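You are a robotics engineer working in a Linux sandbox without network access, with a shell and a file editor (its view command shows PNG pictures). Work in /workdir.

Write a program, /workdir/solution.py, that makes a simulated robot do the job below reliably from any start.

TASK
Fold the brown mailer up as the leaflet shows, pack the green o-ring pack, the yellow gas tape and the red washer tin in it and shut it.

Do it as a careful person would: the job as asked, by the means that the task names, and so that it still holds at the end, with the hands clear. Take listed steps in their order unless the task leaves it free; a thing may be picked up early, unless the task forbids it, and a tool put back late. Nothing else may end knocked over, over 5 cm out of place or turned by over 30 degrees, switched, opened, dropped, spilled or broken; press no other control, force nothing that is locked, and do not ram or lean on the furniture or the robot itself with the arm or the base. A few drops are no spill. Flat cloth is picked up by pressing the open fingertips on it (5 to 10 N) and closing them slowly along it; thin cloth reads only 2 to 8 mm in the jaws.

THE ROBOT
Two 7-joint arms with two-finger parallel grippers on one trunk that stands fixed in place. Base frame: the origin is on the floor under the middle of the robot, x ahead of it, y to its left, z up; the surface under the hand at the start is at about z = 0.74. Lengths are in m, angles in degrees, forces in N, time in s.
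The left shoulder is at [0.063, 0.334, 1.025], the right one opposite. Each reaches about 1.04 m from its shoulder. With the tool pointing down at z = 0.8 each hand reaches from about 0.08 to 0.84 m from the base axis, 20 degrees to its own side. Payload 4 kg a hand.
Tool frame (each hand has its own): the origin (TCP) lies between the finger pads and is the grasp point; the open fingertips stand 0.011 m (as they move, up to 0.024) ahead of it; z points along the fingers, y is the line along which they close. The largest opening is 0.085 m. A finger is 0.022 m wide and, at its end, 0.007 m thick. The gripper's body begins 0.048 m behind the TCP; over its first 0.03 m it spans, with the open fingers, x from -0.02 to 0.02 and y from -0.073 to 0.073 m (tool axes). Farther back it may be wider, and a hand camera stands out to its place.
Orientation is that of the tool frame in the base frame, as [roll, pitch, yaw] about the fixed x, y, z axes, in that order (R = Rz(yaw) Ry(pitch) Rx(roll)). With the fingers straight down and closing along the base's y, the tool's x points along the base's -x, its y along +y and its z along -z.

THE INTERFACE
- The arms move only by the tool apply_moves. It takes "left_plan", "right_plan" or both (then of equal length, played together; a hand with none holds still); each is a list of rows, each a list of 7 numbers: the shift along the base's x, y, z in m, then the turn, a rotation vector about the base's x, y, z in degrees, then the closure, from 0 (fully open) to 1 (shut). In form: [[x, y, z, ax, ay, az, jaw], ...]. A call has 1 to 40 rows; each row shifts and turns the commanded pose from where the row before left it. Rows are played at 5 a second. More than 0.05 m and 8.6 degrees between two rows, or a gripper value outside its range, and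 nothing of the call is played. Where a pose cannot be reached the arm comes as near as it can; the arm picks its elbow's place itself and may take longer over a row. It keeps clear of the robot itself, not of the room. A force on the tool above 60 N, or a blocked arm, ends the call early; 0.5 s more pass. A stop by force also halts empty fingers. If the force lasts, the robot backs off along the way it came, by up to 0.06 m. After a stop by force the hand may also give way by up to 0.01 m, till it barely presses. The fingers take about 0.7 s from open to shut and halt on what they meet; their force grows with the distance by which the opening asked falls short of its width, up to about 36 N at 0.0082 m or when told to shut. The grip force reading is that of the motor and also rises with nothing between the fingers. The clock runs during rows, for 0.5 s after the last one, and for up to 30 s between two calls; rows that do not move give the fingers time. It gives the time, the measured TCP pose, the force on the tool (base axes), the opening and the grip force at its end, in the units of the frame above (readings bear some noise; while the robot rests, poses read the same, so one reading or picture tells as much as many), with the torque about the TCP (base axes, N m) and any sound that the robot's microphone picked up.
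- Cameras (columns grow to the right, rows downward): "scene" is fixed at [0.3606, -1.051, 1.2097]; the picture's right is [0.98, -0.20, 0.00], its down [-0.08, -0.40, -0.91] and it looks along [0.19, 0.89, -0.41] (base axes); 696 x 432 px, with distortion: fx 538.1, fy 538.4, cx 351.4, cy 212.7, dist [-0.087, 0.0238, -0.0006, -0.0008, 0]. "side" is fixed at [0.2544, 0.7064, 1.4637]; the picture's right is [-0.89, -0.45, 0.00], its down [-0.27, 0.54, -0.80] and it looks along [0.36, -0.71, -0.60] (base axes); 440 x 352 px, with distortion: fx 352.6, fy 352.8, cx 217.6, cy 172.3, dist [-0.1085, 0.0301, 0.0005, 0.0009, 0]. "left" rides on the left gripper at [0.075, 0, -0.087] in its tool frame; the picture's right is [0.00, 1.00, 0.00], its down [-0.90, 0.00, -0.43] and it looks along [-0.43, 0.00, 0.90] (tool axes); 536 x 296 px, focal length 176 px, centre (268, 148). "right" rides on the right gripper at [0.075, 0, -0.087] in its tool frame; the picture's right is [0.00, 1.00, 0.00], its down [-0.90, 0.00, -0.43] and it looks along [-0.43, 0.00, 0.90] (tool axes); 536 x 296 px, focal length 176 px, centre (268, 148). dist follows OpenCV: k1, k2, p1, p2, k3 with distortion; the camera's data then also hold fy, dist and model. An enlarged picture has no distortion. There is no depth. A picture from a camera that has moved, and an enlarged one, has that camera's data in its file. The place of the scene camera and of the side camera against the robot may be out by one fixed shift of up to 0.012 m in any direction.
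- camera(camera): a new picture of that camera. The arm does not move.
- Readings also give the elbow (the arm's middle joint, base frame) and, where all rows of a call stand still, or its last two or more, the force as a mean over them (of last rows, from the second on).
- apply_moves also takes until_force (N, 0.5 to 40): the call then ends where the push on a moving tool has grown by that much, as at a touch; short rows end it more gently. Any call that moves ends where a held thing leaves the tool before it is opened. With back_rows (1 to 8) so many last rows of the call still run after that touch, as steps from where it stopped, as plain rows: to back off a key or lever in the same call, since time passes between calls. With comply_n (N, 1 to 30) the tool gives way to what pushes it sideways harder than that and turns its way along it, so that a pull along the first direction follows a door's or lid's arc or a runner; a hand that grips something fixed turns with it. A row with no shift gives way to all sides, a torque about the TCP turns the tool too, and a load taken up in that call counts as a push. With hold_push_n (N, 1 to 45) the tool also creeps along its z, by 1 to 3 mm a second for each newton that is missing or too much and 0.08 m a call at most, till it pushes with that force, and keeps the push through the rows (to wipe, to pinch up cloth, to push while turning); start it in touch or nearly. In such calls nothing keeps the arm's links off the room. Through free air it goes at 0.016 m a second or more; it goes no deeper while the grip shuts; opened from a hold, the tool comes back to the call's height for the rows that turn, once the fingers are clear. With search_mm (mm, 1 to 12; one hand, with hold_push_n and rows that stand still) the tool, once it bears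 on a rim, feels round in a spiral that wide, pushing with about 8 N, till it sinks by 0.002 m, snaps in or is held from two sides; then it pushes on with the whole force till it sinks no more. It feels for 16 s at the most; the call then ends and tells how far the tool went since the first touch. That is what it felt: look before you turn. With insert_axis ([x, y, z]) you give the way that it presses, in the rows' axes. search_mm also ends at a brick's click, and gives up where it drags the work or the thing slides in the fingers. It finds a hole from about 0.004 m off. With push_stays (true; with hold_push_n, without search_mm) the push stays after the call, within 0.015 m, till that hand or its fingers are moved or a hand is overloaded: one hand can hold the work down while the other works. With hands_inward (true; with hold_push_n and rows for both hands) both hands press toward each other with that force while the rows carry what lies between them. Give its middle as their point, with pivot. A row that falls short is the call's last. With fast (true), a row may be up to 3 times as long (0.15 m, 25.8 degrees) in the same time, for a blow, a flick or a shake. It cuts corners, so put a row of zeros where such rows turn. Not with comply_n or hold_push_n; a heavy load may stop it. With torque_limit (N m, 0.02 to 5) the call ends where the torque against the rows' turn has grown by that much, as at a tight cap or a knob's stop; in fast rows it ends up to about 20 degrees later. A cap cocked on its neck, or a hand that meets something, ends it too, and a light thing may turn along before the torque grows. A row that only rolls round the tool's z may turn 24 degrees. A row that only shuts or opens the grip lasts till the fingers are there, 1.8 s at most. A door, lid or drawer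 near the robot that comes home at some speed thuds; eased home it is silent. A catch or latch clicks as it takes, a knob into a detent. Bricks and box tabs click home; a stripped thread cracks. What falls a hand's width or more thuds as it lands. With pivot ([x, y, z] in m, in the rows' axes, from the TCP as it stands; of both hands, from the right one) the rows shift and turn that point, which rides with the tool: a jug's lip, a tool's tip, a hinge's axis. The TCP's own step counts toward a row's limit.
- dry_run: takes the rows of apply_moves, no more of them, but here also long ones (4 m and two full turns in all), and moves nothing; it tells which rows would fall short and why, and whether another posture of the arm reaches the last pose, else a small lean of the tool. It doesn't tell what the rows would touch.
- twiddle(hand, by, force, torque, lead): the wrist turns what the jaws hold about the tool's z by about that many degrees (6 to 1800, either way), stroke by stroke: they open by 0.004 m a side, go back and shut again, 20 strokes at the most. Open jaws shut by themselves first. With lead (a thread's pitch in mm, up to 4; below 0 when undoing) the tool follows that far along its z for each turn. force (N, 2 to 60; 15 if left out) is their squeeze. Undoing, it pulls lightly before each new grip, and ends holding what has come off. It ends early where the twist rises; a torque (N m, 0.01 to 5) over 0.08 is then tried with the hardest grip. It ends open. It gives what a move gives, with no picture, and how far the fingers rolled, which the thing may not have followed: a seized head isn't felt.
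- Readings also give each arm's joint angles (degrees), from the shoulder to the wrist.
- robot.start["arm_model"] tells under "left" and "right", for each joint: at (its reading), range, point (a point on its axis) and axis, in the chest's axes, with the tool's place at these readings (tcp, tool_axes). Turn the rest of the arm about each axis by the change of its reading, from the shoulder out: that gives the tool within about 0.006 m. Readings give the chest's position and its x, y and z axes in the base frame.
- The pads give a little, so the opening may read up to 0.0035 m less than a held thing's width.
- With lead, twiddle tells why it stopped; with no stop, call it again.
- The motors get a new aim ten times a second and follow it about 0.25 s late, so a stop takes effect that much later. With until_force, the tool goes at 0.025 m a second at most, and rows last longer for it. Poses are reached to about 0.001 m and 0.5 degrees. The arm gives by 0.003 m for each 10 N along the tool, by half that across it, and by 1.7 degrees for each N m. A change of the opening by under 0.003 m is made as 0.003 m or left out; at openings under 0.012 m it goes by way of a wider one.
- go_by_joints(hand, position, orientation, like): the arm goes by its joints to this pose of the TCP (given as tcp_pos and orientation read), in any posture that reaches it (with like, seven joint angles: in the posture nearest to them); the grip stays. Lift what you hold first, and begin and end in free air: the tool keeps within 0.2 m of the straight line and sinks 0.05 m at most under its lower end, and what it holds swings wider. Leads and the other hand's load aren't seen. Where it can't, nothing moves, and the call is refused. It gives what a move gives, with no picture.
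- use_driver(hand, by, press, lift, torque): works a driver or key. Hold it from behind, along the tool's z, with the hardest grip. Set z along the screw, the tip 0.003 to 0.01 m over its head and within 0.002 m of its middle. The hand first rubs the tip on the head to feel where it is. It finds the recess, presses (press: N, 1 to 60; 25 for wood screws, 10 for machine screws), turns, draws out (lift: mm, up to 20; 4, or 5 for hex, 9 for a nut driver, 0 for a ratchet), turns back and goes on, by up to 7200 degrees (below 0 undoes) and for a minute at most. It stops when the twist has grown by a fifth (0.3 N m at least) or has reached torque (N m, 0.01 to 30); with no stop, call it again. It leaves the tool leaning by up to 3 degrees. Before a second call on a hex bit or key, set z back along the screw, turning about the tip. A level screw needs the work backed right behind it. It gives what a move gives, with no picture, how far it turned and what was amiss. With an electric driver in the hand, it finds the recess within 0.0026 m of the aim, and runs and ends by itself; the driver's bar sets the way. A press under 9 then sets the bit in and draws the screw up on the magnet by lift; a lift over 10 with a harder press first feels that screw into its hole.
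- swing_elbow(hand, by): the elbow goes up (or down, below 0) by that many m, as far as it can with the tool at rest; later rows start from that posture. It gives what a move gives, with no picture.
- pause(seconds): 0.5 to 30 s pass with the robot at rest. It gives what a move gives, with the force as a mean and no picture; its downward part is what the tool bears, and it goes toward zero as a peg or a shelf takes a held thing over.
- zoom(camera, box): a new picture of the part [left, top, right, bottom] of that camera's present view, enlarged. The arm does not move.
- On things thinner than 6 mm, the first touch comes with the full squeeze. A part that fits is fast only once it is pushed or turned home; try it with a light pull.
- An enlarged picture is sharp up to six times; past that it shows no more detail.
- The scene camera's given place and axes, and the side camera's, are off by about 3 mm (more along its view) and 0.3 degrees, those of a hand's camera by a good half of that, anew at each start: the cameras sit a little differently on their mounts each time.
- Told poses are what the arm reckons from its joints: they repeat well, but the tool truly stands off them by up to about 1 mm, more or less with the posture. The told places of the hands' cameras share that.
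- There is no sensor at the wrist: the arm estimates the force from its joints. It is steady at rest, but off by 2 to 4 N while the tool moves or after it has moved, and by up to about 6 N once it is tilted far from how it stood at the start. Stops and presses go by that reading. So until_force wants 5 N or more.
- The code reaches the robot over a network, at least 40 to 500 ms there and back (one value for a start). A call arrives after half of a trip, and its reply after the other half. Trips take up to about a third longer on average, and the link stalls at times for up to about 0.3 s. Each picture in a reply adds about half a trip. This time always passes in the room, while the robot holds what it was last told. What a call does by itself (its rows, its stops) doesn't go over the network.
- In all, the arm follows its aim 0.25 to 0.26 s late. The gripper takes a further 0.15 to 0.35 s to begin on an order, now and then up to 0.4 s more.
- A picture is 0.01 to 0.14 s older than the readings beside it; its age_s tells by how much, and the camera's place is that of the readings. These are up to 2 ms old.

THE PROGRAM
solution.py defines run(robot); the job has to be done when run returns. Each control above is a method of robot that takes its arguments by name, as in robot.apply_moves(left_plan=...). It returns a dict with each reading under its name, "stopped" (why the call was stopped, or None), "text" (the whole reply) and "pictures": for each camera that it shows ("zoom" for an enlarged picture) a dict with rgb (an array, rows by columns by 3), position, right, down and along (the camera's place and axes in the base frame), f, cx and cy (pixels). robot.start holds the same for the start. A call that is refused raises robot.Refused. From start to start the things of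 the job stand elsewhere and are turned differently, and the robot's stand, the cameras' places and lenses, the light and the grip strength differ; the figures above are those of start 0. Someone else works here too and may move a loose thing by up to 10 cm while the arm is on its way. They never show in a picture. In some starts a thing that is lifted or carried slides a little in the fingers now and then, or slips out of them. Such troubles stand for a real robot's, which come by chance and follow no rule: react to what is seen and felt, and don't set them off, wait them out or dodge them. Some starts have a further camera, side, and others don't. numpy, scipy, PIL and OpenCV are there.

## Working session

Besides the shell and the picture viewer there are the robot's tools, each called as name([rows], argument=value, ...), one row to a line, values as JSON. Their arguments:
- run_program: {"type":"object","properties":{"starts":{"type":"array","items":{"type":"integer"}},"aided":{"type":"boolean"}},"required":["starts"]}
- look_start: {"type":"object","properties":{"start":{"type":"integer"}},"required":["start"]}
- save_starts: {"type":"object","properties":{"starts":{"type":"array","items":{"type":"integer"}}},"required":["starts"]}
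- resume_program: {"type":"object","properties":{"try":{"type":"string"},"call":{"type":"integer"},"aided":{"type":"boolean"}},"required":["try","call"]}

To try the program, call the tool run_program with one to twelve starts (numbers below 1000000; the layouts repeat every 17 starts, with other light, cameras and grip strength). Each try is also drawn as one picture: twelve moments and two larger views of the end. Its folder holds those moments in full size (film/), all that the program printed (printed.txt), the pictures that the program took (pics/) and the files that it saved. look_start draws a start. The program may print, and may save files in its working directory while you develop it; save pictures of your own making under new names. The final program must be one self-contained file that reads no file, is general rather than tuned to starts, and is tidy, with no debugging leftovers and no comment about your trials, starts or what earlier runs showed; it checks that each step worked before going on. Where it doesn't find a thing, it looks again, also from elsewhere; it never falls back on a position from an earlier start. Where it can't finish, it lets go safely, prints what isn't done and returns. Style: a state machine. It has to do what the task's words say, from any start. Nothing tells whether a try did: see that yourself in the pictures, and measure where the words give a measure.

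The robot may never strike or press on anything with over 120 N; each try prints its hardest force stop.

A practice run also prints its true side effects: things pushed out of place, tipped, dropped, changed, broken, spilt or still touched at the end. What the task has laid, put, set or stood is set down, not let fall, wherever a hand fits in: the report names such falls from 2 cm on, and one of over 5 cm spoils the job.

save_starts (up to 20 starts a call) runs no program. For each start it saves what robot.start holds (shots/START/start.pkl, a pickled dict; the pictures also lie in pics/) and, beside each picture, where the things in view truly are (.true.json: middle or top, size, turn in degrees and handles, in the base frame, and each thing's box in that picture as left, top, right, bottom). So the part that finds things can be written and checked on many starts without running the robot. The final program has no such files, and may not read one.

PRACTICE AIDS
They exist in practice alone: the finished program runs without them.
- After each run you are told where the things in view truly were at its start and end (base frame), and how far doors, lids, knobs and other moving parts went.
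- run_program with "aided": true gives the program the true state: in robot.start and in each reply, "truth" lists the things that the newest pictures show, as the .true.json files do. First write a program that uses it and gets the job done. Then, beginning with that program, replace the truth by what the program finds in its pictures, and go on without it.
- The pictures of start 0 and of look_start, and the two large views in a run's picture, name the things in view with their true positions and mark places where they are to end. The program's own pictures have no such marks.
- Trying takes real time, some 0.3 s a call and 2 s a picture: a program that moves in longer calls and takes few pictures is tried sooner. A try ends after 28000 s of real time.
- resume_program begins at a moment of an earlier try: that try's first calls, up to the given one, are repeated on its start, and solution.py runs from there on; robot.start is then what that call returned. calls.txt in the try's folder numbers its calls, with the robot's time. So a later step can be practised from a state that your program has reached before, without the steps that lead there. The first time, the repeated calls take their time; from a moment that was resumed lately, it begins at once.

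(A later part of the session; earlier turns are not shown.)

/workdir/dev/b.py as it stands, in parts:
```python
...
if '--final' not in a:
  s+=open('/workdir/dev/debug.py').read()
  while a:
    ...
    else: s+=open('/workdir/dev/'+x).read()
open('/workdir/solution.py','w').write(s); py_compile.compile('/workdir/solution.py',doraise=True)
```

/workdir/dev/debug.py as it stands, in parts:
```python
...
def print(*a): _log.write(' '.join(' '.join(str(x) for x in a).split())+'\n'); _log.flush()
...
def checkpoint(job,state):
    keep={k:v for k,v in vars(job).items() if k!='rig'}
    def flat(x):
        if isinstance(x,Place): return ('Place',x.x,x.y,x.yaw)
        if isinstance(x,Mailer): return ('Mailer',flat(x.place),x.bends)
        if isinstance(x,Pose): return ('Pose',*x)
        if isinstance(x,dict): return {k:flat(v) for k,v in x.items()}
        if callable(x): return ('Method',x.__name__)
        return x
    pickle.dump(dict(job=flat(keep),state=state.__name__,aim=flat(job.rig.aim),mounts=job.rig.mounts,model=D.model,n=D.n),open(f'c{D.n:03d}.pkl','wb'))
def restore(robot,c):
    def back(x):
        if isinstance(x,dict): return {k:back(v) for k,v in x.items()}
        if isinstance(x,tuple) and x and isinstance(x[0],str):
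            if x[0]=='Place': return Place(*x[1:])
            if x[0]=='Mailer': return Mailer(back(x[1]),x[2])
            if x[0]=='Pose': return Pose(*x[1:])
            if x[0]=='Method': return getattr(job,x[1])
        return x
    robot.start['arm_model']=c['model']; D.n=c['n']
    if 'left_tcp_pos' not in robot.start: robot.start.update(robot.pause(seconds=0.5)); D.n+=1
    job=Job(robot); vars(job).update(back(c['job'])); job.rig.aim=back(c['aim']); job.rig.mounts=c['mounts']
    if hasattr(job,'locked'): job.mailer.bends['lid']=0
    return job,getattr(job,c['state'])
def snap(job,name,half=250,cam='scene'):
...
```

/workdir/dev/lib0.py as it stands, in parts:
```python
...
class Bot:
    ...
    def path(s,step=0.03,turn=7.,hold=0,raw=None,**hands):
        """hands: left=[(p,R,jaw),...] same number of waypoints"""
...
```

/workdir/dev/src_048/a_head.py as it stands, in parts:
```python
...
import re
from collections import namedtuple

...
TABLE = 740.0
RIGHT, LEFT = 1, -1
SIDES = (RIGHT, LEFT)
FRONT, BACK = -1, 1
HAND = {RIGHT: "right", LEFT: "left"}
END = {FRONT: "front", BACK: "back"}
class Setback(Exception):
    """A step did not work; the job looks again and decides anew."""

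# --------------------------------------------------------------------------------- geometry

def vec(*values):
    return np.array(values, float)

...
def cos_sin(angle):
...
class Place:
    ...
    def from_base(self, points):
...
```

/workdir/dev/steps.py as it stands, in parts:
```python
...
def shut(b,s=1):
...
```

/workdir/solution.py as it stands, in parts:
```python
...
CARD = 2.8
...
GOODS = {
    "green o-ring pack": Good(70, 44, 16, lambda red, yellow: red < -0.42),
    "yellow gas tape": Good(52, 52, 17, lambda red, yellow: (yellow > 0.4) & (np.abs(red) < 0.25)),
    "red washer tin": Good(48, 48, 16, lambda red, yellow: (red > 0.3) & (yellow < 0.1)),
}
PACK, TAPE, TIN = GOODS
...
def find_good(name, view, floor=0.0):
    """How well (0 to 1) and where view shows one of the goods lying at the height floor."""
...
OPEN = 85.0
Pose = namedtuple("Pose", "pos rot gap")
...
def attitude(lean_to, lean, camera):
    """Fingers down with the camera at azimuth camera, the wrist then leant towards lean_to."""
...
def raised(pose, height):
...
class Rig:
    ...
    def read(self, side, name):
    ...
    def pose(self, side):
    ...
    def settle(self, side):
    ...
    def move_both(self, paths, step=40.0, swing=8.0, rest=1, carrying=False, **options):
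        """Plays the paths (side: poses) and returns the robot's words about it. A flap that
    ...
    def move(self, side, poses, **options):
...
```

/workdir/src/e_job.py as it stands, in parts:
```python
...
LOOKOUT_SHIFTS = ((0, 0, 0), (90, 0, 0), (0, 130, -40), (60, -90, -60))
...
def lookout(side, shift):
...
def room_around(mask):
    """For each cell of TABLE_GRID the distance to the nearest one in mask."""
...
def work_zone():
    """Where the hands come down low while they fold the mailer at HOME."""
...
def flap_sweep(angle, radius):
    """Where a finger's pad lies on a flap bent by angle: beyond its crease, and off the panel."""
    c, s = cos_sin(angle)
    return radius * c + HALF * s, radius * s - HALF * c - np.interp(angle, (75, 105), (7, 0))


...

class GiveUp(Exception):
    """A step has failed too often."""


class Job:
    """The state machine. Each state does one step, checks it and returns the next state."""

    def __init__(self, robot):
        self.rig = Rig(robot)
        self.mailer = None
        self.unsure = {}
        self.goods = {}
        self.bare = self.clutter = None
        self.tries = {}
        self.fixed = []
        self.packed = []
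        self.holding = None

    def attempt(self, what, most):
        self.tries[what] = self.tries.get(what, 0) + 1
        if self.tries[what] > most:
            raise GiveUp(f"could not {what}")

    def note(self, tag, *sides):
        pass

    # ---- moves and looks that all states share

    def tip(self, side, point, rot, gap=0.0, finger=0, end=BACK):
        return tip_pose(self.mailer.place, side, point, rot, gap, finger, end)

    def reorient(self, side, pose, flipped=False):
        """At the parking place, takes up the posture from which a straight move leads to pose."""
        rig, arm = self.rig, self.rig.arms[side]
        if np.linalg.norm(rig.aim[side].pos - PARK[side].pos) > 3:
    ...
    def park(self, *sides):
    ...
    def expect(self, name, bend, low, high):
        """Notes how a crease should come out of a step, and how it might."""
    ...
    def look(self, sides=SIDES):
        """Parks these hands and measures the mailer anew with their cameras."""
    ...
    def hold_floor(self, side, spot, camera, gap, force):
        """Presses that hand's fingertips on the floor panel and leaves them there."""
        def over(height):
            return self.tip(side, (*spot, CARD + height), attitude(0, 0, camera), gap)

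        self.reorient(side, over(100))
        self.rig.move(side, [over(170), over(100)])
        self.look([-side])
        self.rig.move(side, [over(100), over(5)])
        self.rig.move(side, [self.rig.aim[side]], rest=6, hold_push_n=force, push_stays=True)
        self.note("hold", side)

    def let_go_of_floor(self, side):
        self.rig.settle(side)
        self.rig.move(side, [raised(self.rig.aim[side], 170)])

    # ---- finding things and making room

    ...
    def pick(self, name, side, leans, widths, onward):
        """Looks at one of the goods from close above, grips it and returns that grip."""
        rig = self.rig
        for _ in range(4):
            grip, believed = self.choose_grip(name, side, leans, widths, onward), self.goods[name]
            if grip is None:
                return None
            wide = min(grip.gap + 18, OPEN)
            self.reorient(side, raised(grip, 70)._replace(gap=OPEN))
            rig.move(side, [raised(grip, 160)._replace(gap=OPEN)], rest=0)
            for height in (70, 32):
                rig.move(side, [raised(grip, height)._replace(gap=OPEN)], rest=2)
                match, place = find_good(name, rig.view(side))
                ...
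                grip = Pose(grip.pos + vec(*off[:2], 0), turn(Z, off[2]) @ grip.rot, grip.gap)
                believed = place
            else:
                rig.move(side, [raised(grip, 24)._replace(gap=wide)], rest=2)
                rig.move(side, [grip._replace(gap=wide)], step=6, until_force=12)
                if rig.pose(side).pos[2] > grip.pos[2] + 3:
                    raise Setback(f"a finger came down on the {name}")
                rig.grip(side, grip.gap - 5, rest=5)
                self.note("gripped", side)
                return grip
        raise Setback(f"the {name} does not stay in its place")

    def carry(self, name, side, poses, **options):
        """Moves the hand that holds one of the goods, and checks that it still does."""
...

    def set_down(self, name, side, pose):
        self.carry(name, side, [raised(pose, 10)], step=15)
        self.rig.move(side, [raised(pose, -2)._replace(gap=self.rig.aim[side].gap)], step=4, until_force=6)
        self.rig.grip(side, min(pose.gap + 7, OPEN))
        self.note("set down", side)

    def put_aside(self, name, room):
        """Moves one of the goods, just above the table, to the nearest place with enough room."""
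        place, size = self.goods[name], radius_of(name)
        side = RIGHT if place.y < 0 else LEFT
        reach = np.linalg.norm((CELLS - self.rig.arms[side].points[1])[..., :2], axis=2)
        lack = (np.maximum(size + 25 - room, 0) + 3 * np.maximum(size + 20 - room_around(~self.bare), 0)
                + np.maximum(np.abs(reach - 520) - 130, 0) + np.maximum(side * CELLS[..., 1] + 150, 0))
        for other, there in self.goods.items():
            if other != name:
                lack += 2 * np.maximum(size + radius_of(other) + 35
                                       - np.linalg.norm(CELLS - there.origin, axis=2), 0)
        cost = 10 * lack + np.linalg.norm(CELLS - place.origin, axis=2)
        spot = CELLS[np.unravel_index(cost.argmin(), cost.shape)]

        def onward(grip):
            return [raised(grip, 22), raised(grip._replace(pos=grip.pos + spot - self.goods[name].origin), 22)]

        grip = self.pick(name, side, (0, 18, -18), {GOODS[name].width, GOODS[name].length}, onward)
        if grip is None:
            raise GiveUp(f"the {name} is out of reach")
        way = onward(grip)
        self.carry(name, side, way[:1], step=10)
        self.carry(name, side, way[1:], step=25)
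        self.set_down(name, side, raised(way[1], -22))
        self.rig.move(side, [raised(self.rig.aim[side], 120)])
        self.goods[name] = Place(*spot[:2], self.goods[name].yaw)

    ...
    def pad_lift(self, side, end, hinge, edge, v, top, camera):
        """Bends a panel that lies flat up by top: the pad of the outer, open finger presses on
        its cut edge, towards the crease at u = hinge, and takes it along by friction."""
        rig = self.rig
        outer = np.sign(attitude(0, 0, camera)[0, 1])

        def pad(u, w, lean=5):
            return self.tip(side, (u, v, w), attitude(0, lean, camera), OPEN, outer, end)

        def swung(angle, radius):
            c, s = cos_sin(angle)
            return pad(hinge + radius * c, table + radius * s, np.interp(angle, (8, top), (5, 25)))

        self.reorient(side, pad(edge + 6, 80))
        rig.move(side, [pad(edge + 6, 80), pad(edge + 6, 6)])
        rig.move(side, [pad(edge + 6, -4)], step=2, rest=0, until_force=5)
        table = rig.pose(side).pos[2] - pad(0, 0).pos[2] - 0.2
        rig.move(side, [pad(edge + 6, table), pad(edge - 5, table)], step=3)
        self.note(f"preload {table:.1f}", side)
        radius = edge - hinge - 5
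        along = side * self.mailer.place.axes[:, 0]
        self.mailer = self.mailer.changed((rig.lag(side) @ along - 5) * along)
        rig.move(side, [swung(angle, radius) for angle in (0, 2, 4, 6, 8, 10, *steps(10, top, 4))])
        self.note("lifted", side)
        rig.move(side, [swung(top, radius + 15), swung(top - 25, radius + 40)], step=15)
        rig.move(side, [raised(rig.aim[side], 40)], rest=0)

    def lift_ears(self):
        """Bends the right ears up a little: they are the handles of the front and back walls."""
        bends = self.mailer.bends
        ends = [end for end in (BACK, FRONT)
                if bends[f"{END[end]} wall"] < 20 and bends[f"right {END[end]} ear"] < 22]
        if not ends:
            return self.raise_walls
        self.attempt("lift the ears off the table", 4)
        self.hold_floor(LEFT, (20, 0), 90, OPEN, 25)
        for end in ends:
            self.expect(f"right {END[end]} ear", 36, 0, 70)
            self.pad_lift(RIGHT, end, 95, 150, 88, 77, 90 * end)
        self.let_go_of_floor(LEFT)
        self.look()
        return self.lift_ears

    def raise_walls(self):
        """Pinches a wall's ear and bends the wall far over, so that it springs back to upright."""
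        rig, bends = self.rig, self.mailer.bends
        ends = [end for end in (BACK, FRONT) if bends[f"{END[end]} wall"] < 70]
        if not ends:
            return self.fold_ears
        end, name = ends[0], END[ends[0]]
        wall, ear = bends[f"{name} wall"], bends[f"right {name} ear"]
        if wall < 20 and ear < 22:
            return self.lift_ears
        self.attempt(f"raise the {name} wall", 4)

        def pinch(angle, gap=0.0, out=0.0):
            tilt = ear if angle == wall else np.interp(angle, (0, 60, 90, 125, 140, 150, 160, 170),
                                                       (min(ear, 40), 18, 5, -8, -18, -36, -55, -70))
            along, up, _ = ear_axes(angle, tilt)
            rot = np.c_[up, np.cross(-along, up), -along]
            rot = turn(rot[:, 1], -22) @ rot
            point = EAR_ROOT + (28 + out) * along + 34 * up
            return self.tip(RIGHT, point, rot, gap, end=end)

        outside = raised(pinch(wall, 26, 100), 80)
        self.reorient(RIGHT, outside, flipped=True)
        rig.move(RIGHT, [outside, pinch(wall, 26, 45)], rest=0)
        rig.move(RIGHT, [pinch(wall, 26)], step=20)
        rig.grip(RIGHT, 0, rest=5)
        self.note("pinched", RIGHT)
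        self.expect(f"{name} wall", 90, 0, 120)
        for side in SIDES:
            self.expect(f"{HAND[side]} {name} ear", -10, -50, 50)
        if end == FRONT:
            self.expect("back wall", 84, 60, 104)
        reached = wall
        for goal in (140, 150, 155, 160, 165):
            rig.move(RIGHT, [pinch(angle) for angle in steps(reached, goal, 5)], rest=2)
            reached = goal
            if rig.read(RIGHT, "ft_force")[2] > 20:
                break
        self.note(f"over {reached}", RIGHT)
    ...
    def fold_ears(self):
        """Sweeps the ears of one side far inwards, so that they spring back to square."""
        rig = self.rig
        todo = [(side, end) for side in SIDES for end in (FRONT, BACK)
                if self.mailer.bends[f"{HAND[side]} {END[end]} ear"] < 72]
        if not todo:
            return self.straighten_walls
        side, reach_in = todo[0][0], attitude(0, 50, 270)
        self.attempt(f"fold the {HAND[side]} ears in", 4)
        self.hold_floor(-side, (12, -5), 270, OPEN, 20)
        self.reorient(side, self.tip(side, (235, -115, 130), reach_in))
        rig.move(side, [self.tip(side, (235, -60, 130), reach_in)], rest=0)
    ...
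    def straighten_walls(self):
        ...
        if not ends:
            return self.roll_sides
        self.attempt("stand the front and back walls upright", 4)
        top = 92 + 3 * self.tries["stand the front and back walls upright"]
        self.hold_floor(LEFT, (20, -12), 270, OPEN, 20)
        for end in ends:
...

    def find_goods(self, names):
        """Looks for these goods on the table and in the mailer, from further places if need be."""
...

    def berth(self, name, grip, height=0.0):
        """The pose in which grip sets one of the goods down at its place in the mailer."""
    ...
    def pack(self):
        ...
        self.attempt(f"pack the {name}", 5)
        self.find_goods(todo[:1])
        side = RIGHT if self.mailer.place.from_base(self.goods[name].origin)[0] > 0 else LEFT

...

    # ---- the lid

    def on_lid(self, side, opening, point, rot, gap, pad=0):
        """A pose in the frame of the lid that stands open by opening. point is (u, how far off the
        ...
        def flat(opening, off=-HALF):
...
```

View /tmp/l.png

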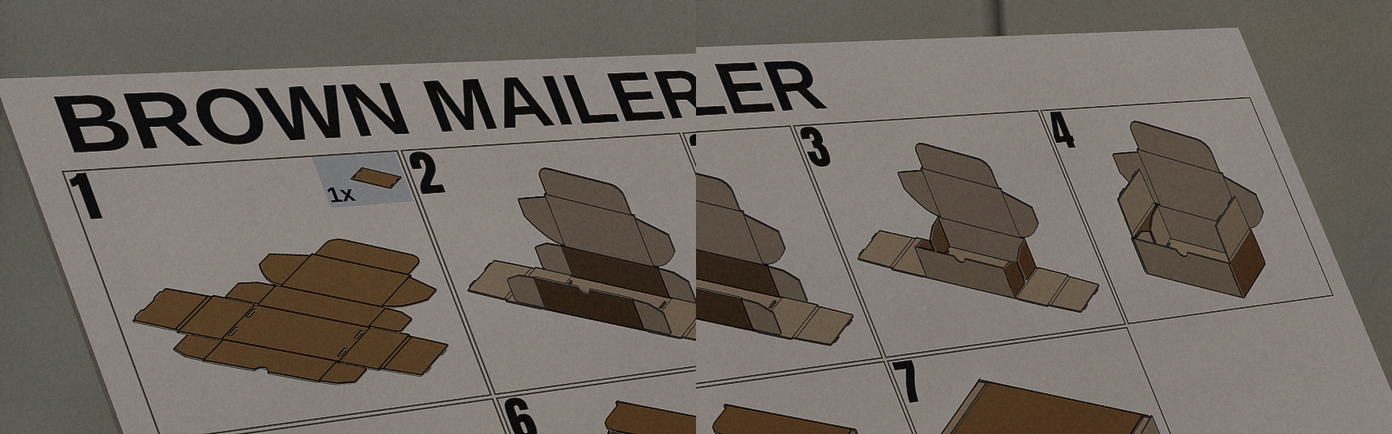

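```bash
cd /workdir; cat > dev/ed.py <<'E'
def sub(f,a,b,n=1):
    f='/workdir/src/'+f if '/' not in f else f
    s=open(f).read(); assert s.count(a)==n,(a,s.count(a)); open(f,'w').write(s.replace(a,b))
def between(f,a,b,new):
    f='/workdir/src/'+f; s=open(f).read(); assert s.count(a)==1,(a,s.count(a)); i=s.index(a); j=s.index(b,i) if b else len(s)
    open(f,'w').write(s[:i]+new+s[j:])
E
python3 - <<'E'
import sys; sys.path.insert(0,'dev')
from ed import *
J='e_job.py'
sub('a_head.py','from collections import namedtuple','from collections import Counter, namedtuple')
sub('a_head.py','''

# --------------------------------------------------------------------------------- geometry
''','''

class GiveUp(Exception):
    """A step has failed too often."""


# --------------------------------------------------------------------------------- geometry
''')
sub(J,'''class GiveUp(Exception):
    """A step has failed too often."""


''','')
between(J,'''        self.tries = {}
''','''    # ---- moves and looks that all states share''','''        self.tries = Counter()
        self.fixed = []
        self.packed = []
        self.load = None
        self.floor_hand = None
        self.interrupted = None

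    def attempt(self, what, most):
        """Counts a try at something, and tells which one it is."""
        self.tries[what] += 1
        if self.tries[what] > most:
            raise GiveUp(f"could not {what}")
        return self.tries[what]

    def step(self, state):
        try:
            return state()
        except Setback as setback:
            print(f"Setback in {state.__name__}: {setback}")
            if state != self.recover:
                self.interrupted = state
            return self.recover

    def recover(self):
        """Frees the hands and looks again, before the interrupted state is taken up anew."""
        self.attempt("get over the setbacks", 16)
        self.let_go()
        if self.interrupted in (self.survey, self.make_room, self.calibrate):
            return self.survey
        self.look()
        return self.interrupted

    def let_go(self):
        """Puts a load back, backs both hands out of whatever they were doing and parks them."""
        rig = self.rig
        for side in SIDES:
            rig.settle(side)
        if self.load:
            (name, side, grip), self.load = self.load, None
            if rig.gap(side) > rig.aim[side].gap + 1.5:
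                high = raised(rig.aim[side], max(TABLE + 115 - rig.aim[side].pos[2], 0))
                self.carry(name, side, [high, raised(grip, 110)], step=20)
                self.set_down(name, side, grip)
        for side in sorted(SIDES, key=lambda s: s == self.floor_hand):
            pos, rot, gap = rig.aim[side]
            if pos[2] < TABLE + 230:
                if side != self.floor_hand and gap + 1.5 < rig.gap(side):
                    gap = min(rig.gap(side) + 14, OPEN)
                    rig.grip(side, gap)
                back = pos - 70 * rot[:, 2] + 5 * Z
                rig.move(side, [Pose(back, rot, gap), Pose(vec(*back[:2], TABLE + 240), rot, gap)], step=15)
        self.floor_hand = None
        self.park(*SIDES)

    def undone(self):
        """The parts of the job that are still open."""
        parts = [] if all(f"{hand} inner" in self.fixed for hand in HAND.values()) else ["folding the mailer"]
        return parts + [f"packing the {name}" for name in GOODS if name not in self.packed] + ["shutting it"]

''')
sub(J,'''        self.rig.move(side, [self.rig.aim[side]], rest=6, hold_push_n=force, push_stays=True)
''','''        self.floor_hand = side
        self.rig.move(side, [self.rig.aim[side]], rest=6, hold_push_n=force, push_stays=True)
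''')
sub(J,'''        self.rig.move(side, [raised(self.rig.aim[side], 170)])
''','''        self.rig.move(side, [raised(self.rig.aim[side], 170)])
        self.floor_hand = None
''')
sub(J,'''                self.note("gripped", side)
''','''                self.load = name, side, grip
                self.note("gripped", side)
''')
between(J,'''    def set_down(self''','''    def put_aside''','''    def set_down(self, name, side, pose):
        """Lowers one of the goods till it rests on something, at pose, and releases it."""
        rig = self.rig
        self.carry(name, side, [raised(pose, 24)], step=15, until_force=12)
        if rig.pose(side).pos[2] < pose.pos[2] + 28:
            self.carry(name, side, [raised(pose, -2)], step=4, until_force=6)
        if rig.pose(side).pos[2] > pose.pos[2] + 20:
            raise Setback(f"something is in the way of the {name}")
        rig.grip(side, min(pose.gap + 7, OPEN))
        self.load = None
        self.note("set down", side)

''')
sub(J,'''            c, s = cos_sin(angle)
            return pad(hinge + radius * c, table + radius * s, np.interp(angle, (8, top), (5, 25)))
''','''            c, s = np.multiply(cos_sin(angle), np.interp(angle, (20, 58), (1, 0.9)))
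            return pad(hinge + radius * c, table + radius * s, np.interp(angle, (8, 45), (5, 28)))
''')
sub(J,"[swung(top, radius + 15), swung(top - 25, radius + 40)]","[swung(top, 1.1 * radius + 17), swung(top - 25, 1.1 * radius + 40)]")
sub(J,'''        self.note("pinched", RIGHT)
''','''        self.note("pinched", RIGHT)
        if not 1.5 < rig.gap(RIGHT) < 4.5:
            self.expect(f"right {name} ear", ear, -50, 70)
            raise Setback(f"the right {name} ear is not between the fingers")
''')
sub(J,'''        todo = [(side, end) for side in SIDES for end in (FRONT, BACK)
                if self.mailer.bends[f"{HAND[side]} {END[end]} ear"] < 72]
''','''        least = {side: 68 if self.tries[f"fold the {HAND[side]} ears in"] < 2 else 55 for side in SIDES}
        todo = [(side, end) for side in SIDES for end in (FRONT, BACK)
                if self.mailer.bends[f"{HAND[side]} {END[end]} ear"] < least[side]]
''')
sub(J,'''        rig = self.rig
        ends = [end for end in (FRONT, BACK) if self.mailer.bends[f"{END[end]} wall"] < 87.5]
''','''        rig, what = self.rig, "stand the front and back walls upright"
        least = np.interp(self.tries[what], (0, 1, 2), (87.5, 83, 78))
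        ends = [end for end in (FRONT, BACK) if self.mailer.bends[f"{END[end]} wall"] < least]
''')
sub(J,'''        self.attempt("stand the front and back walls upright", 4)
        top = 92 + 3 * self.tries["stand the front and back walls upright"]
''','''        top = 92 + 3 * self.attempt(what, 4)
''')
between(J,'''        self.find_goods(todo[:1])
''','''    # ---- the lid''','''        self.find_goods(name)
        if self.is_inside(self.goods[name]):
            self.packed.append(name)
            return self.stow
        side = RIGHT if self.mailer.place.from_base(self.goods[name].origin)[0] > 0 else LEFT

        def onward(grip):
            berth = self.berth(name, grip)
            u, v, _ = self.mailer.place.from_base(berth.pos)
            beside = [berth._replace(pos=berth.pos + self.mailer.place.axes @ (side * out - u, -30 - v, height))
                      for out, height in ((280, 28), (190, 28), (175, 100), (side * u, 100))]
            return [raised(grip, 30), *beside, raised(berth, 90), berth]

        grip = self.pick(name, side, [0 if name == PACK else 20], [GOODS[name].length], onward)
        if grip is None:
            self.put_aside(name, room_around(work_zone()))
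            return self.pack
        way = onward(grip)
        self.carry(name, side, way[:1], step=10)
        self.carry(name, side, way[1:3], step=25, swing=5)
        self.carry(name, side, way[3:6], step=25)
        self.set_down(name, side, way[6])
        rig.move(side, [raised(rig.aim[side], 110)])
        return self.stow

    def stow(self):
        """Looks into the mailer to see what lies in it, and pushes the tape aside for the tin."""
        rig = self.rig

        def behind(u, v, w):
            return self.tip(RIGHT, (u, v, w), attitude(270, 20, 270))

        self.look()
        peer = self.tip(RIGHT, (0, -8, 150), attitude(0, 0, 270))
        self.reorient(RIGHT, peer)
        rig.move(RIGHT, [raised(peer, 60), peer], rest=2)
        view = rig.view(RIGHT)
        for name in GOODS:
            match, place = find_good(name, view, CARD)
            if match > 0.5 and self.is_inside(place):
                self.goods[name] = place
                self.note(f"in box {name[:3]} {match:.2f} {self.mailer.place.from_base(place.origin)}")
                if name not in self.packed:
                    self.packed.append(name)
        u, v, _ = self.mailer.place.from_base(self.goods[TAPE].origin)
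        if TAPE in self.packed and TIN not in self.packed and 0 < u < 36:
            self.attempt("push the tape aside", 3)
            rig.move(RIGHT, [behind(u - 42, v, 110)])
            rig.move(RIGHT, [behind(u - 42, v, 9)], step=10, until_force=10)
            rig.move(RIGHT, [behind(9, v, 9), behind(0, v, 9), behind(0, v, 110)], step=10)
            return self.stow
        return self.pack

''')
between(J,'''    def find_goods(self, names):''','''    def berth(self''','''    def find_goods(self, name):
        """Looks for one of the goods on the table and in the mailer, from further places if need be."""
        self.park(*SIDES)
        for shift in LOOKOUT_SHIFTS:
            self.rig.move_both({s: [lookout(s, shift)] for s in SIDES}, rest=2)
            views = [self.rig.view(side) for side in SIDES]
            for other in GOODS:
                match, place = max((find_good(other, view) for view in views), key=lambda f: f[0])
                if match > 0.65:
                    self.goods[other] = place
                    name = None if other == name else name
            if name is None:
                return
        raise Setback(f"the {name} is not to be seen")

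    def is_inside(self, place):
        return np.all(np.abs(self.mailer.place.from_base(place.origin)) < (90, 58, 1))

''')
sub(J,'''        rig.grip(RIGHT, 0, rest=5)
        rig.move(RIGHT, [self.on_lid(RIGHT, 90''','''        rig.grip(RIGHT, 0, rest=5)
        if not 1.5 < rig.gap(RIGHT) < 4.5:
            raise Setback("the lid is not between the fingers")
        rig.move(RIGHT, [self.on_lid(RIGHT, 90''')
between(J,'''        self.look()
        return None
''',None,'''        self.look()
        if self.mailer.bends["lid"] + self.mailer.bends["back wall"] < 170:
            raise GiveUp("the lid does not stay shut")
        return None


def run(robot):
    job = Job(robot)
    state = job.survey
    try:
        while state:
            state = job.step(state)
        print("The mailer is folded, packed and shut.")
    except GiveUp as reason:
        print(f"Stopped: {reason}. Not done: {', '.join(job.undone())}.")
        try:
            job.let_go()
        except Setback as setback:
            print(f"The hands could not be parked: {setback}")
''')
sub('dev/b.py',"open('/workdir/solution.py','w')","""else: s=''.join(l for l in s.splitlines(True) if not l.lstrip().startswith('self.note('))
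open('/workdir/solution.py','w')""")
sub('dev/debug.py',"        if isinstance(x,dict): return {k:flat(v) for k,v in x.items()}","        if isinstance(x,Counter): return x\n        if isinstance(x,dict): return {k:flat(v) for k,v in x.items()}")
sub('dev/debug.py',"        if isinstance(x,dict): return {k:back(v) for k,v in x.items()}","        if isinstance(x,Counter): return x\n        if isinstance(x,dict): return {k:back(v) for k,v in x.items()}")
sub('dev/debug.py',"    if hasattr(job,'locked'): job.mailer.bends['lid']=0\n","    job.tries=Counter(job.tries); job.load=None\n")
sub('dev/debug.py',"keep={k:v for k,v in vars(job).items() if k!='rig'}","keep={k:v for k,v in vars(job).items() if k not in('rig','load')}")
E
python3 dev/b.py && python3 -m pyflakes solution.py 2>&1 | head
```

```text
python3.13: No module named pyflakes
```

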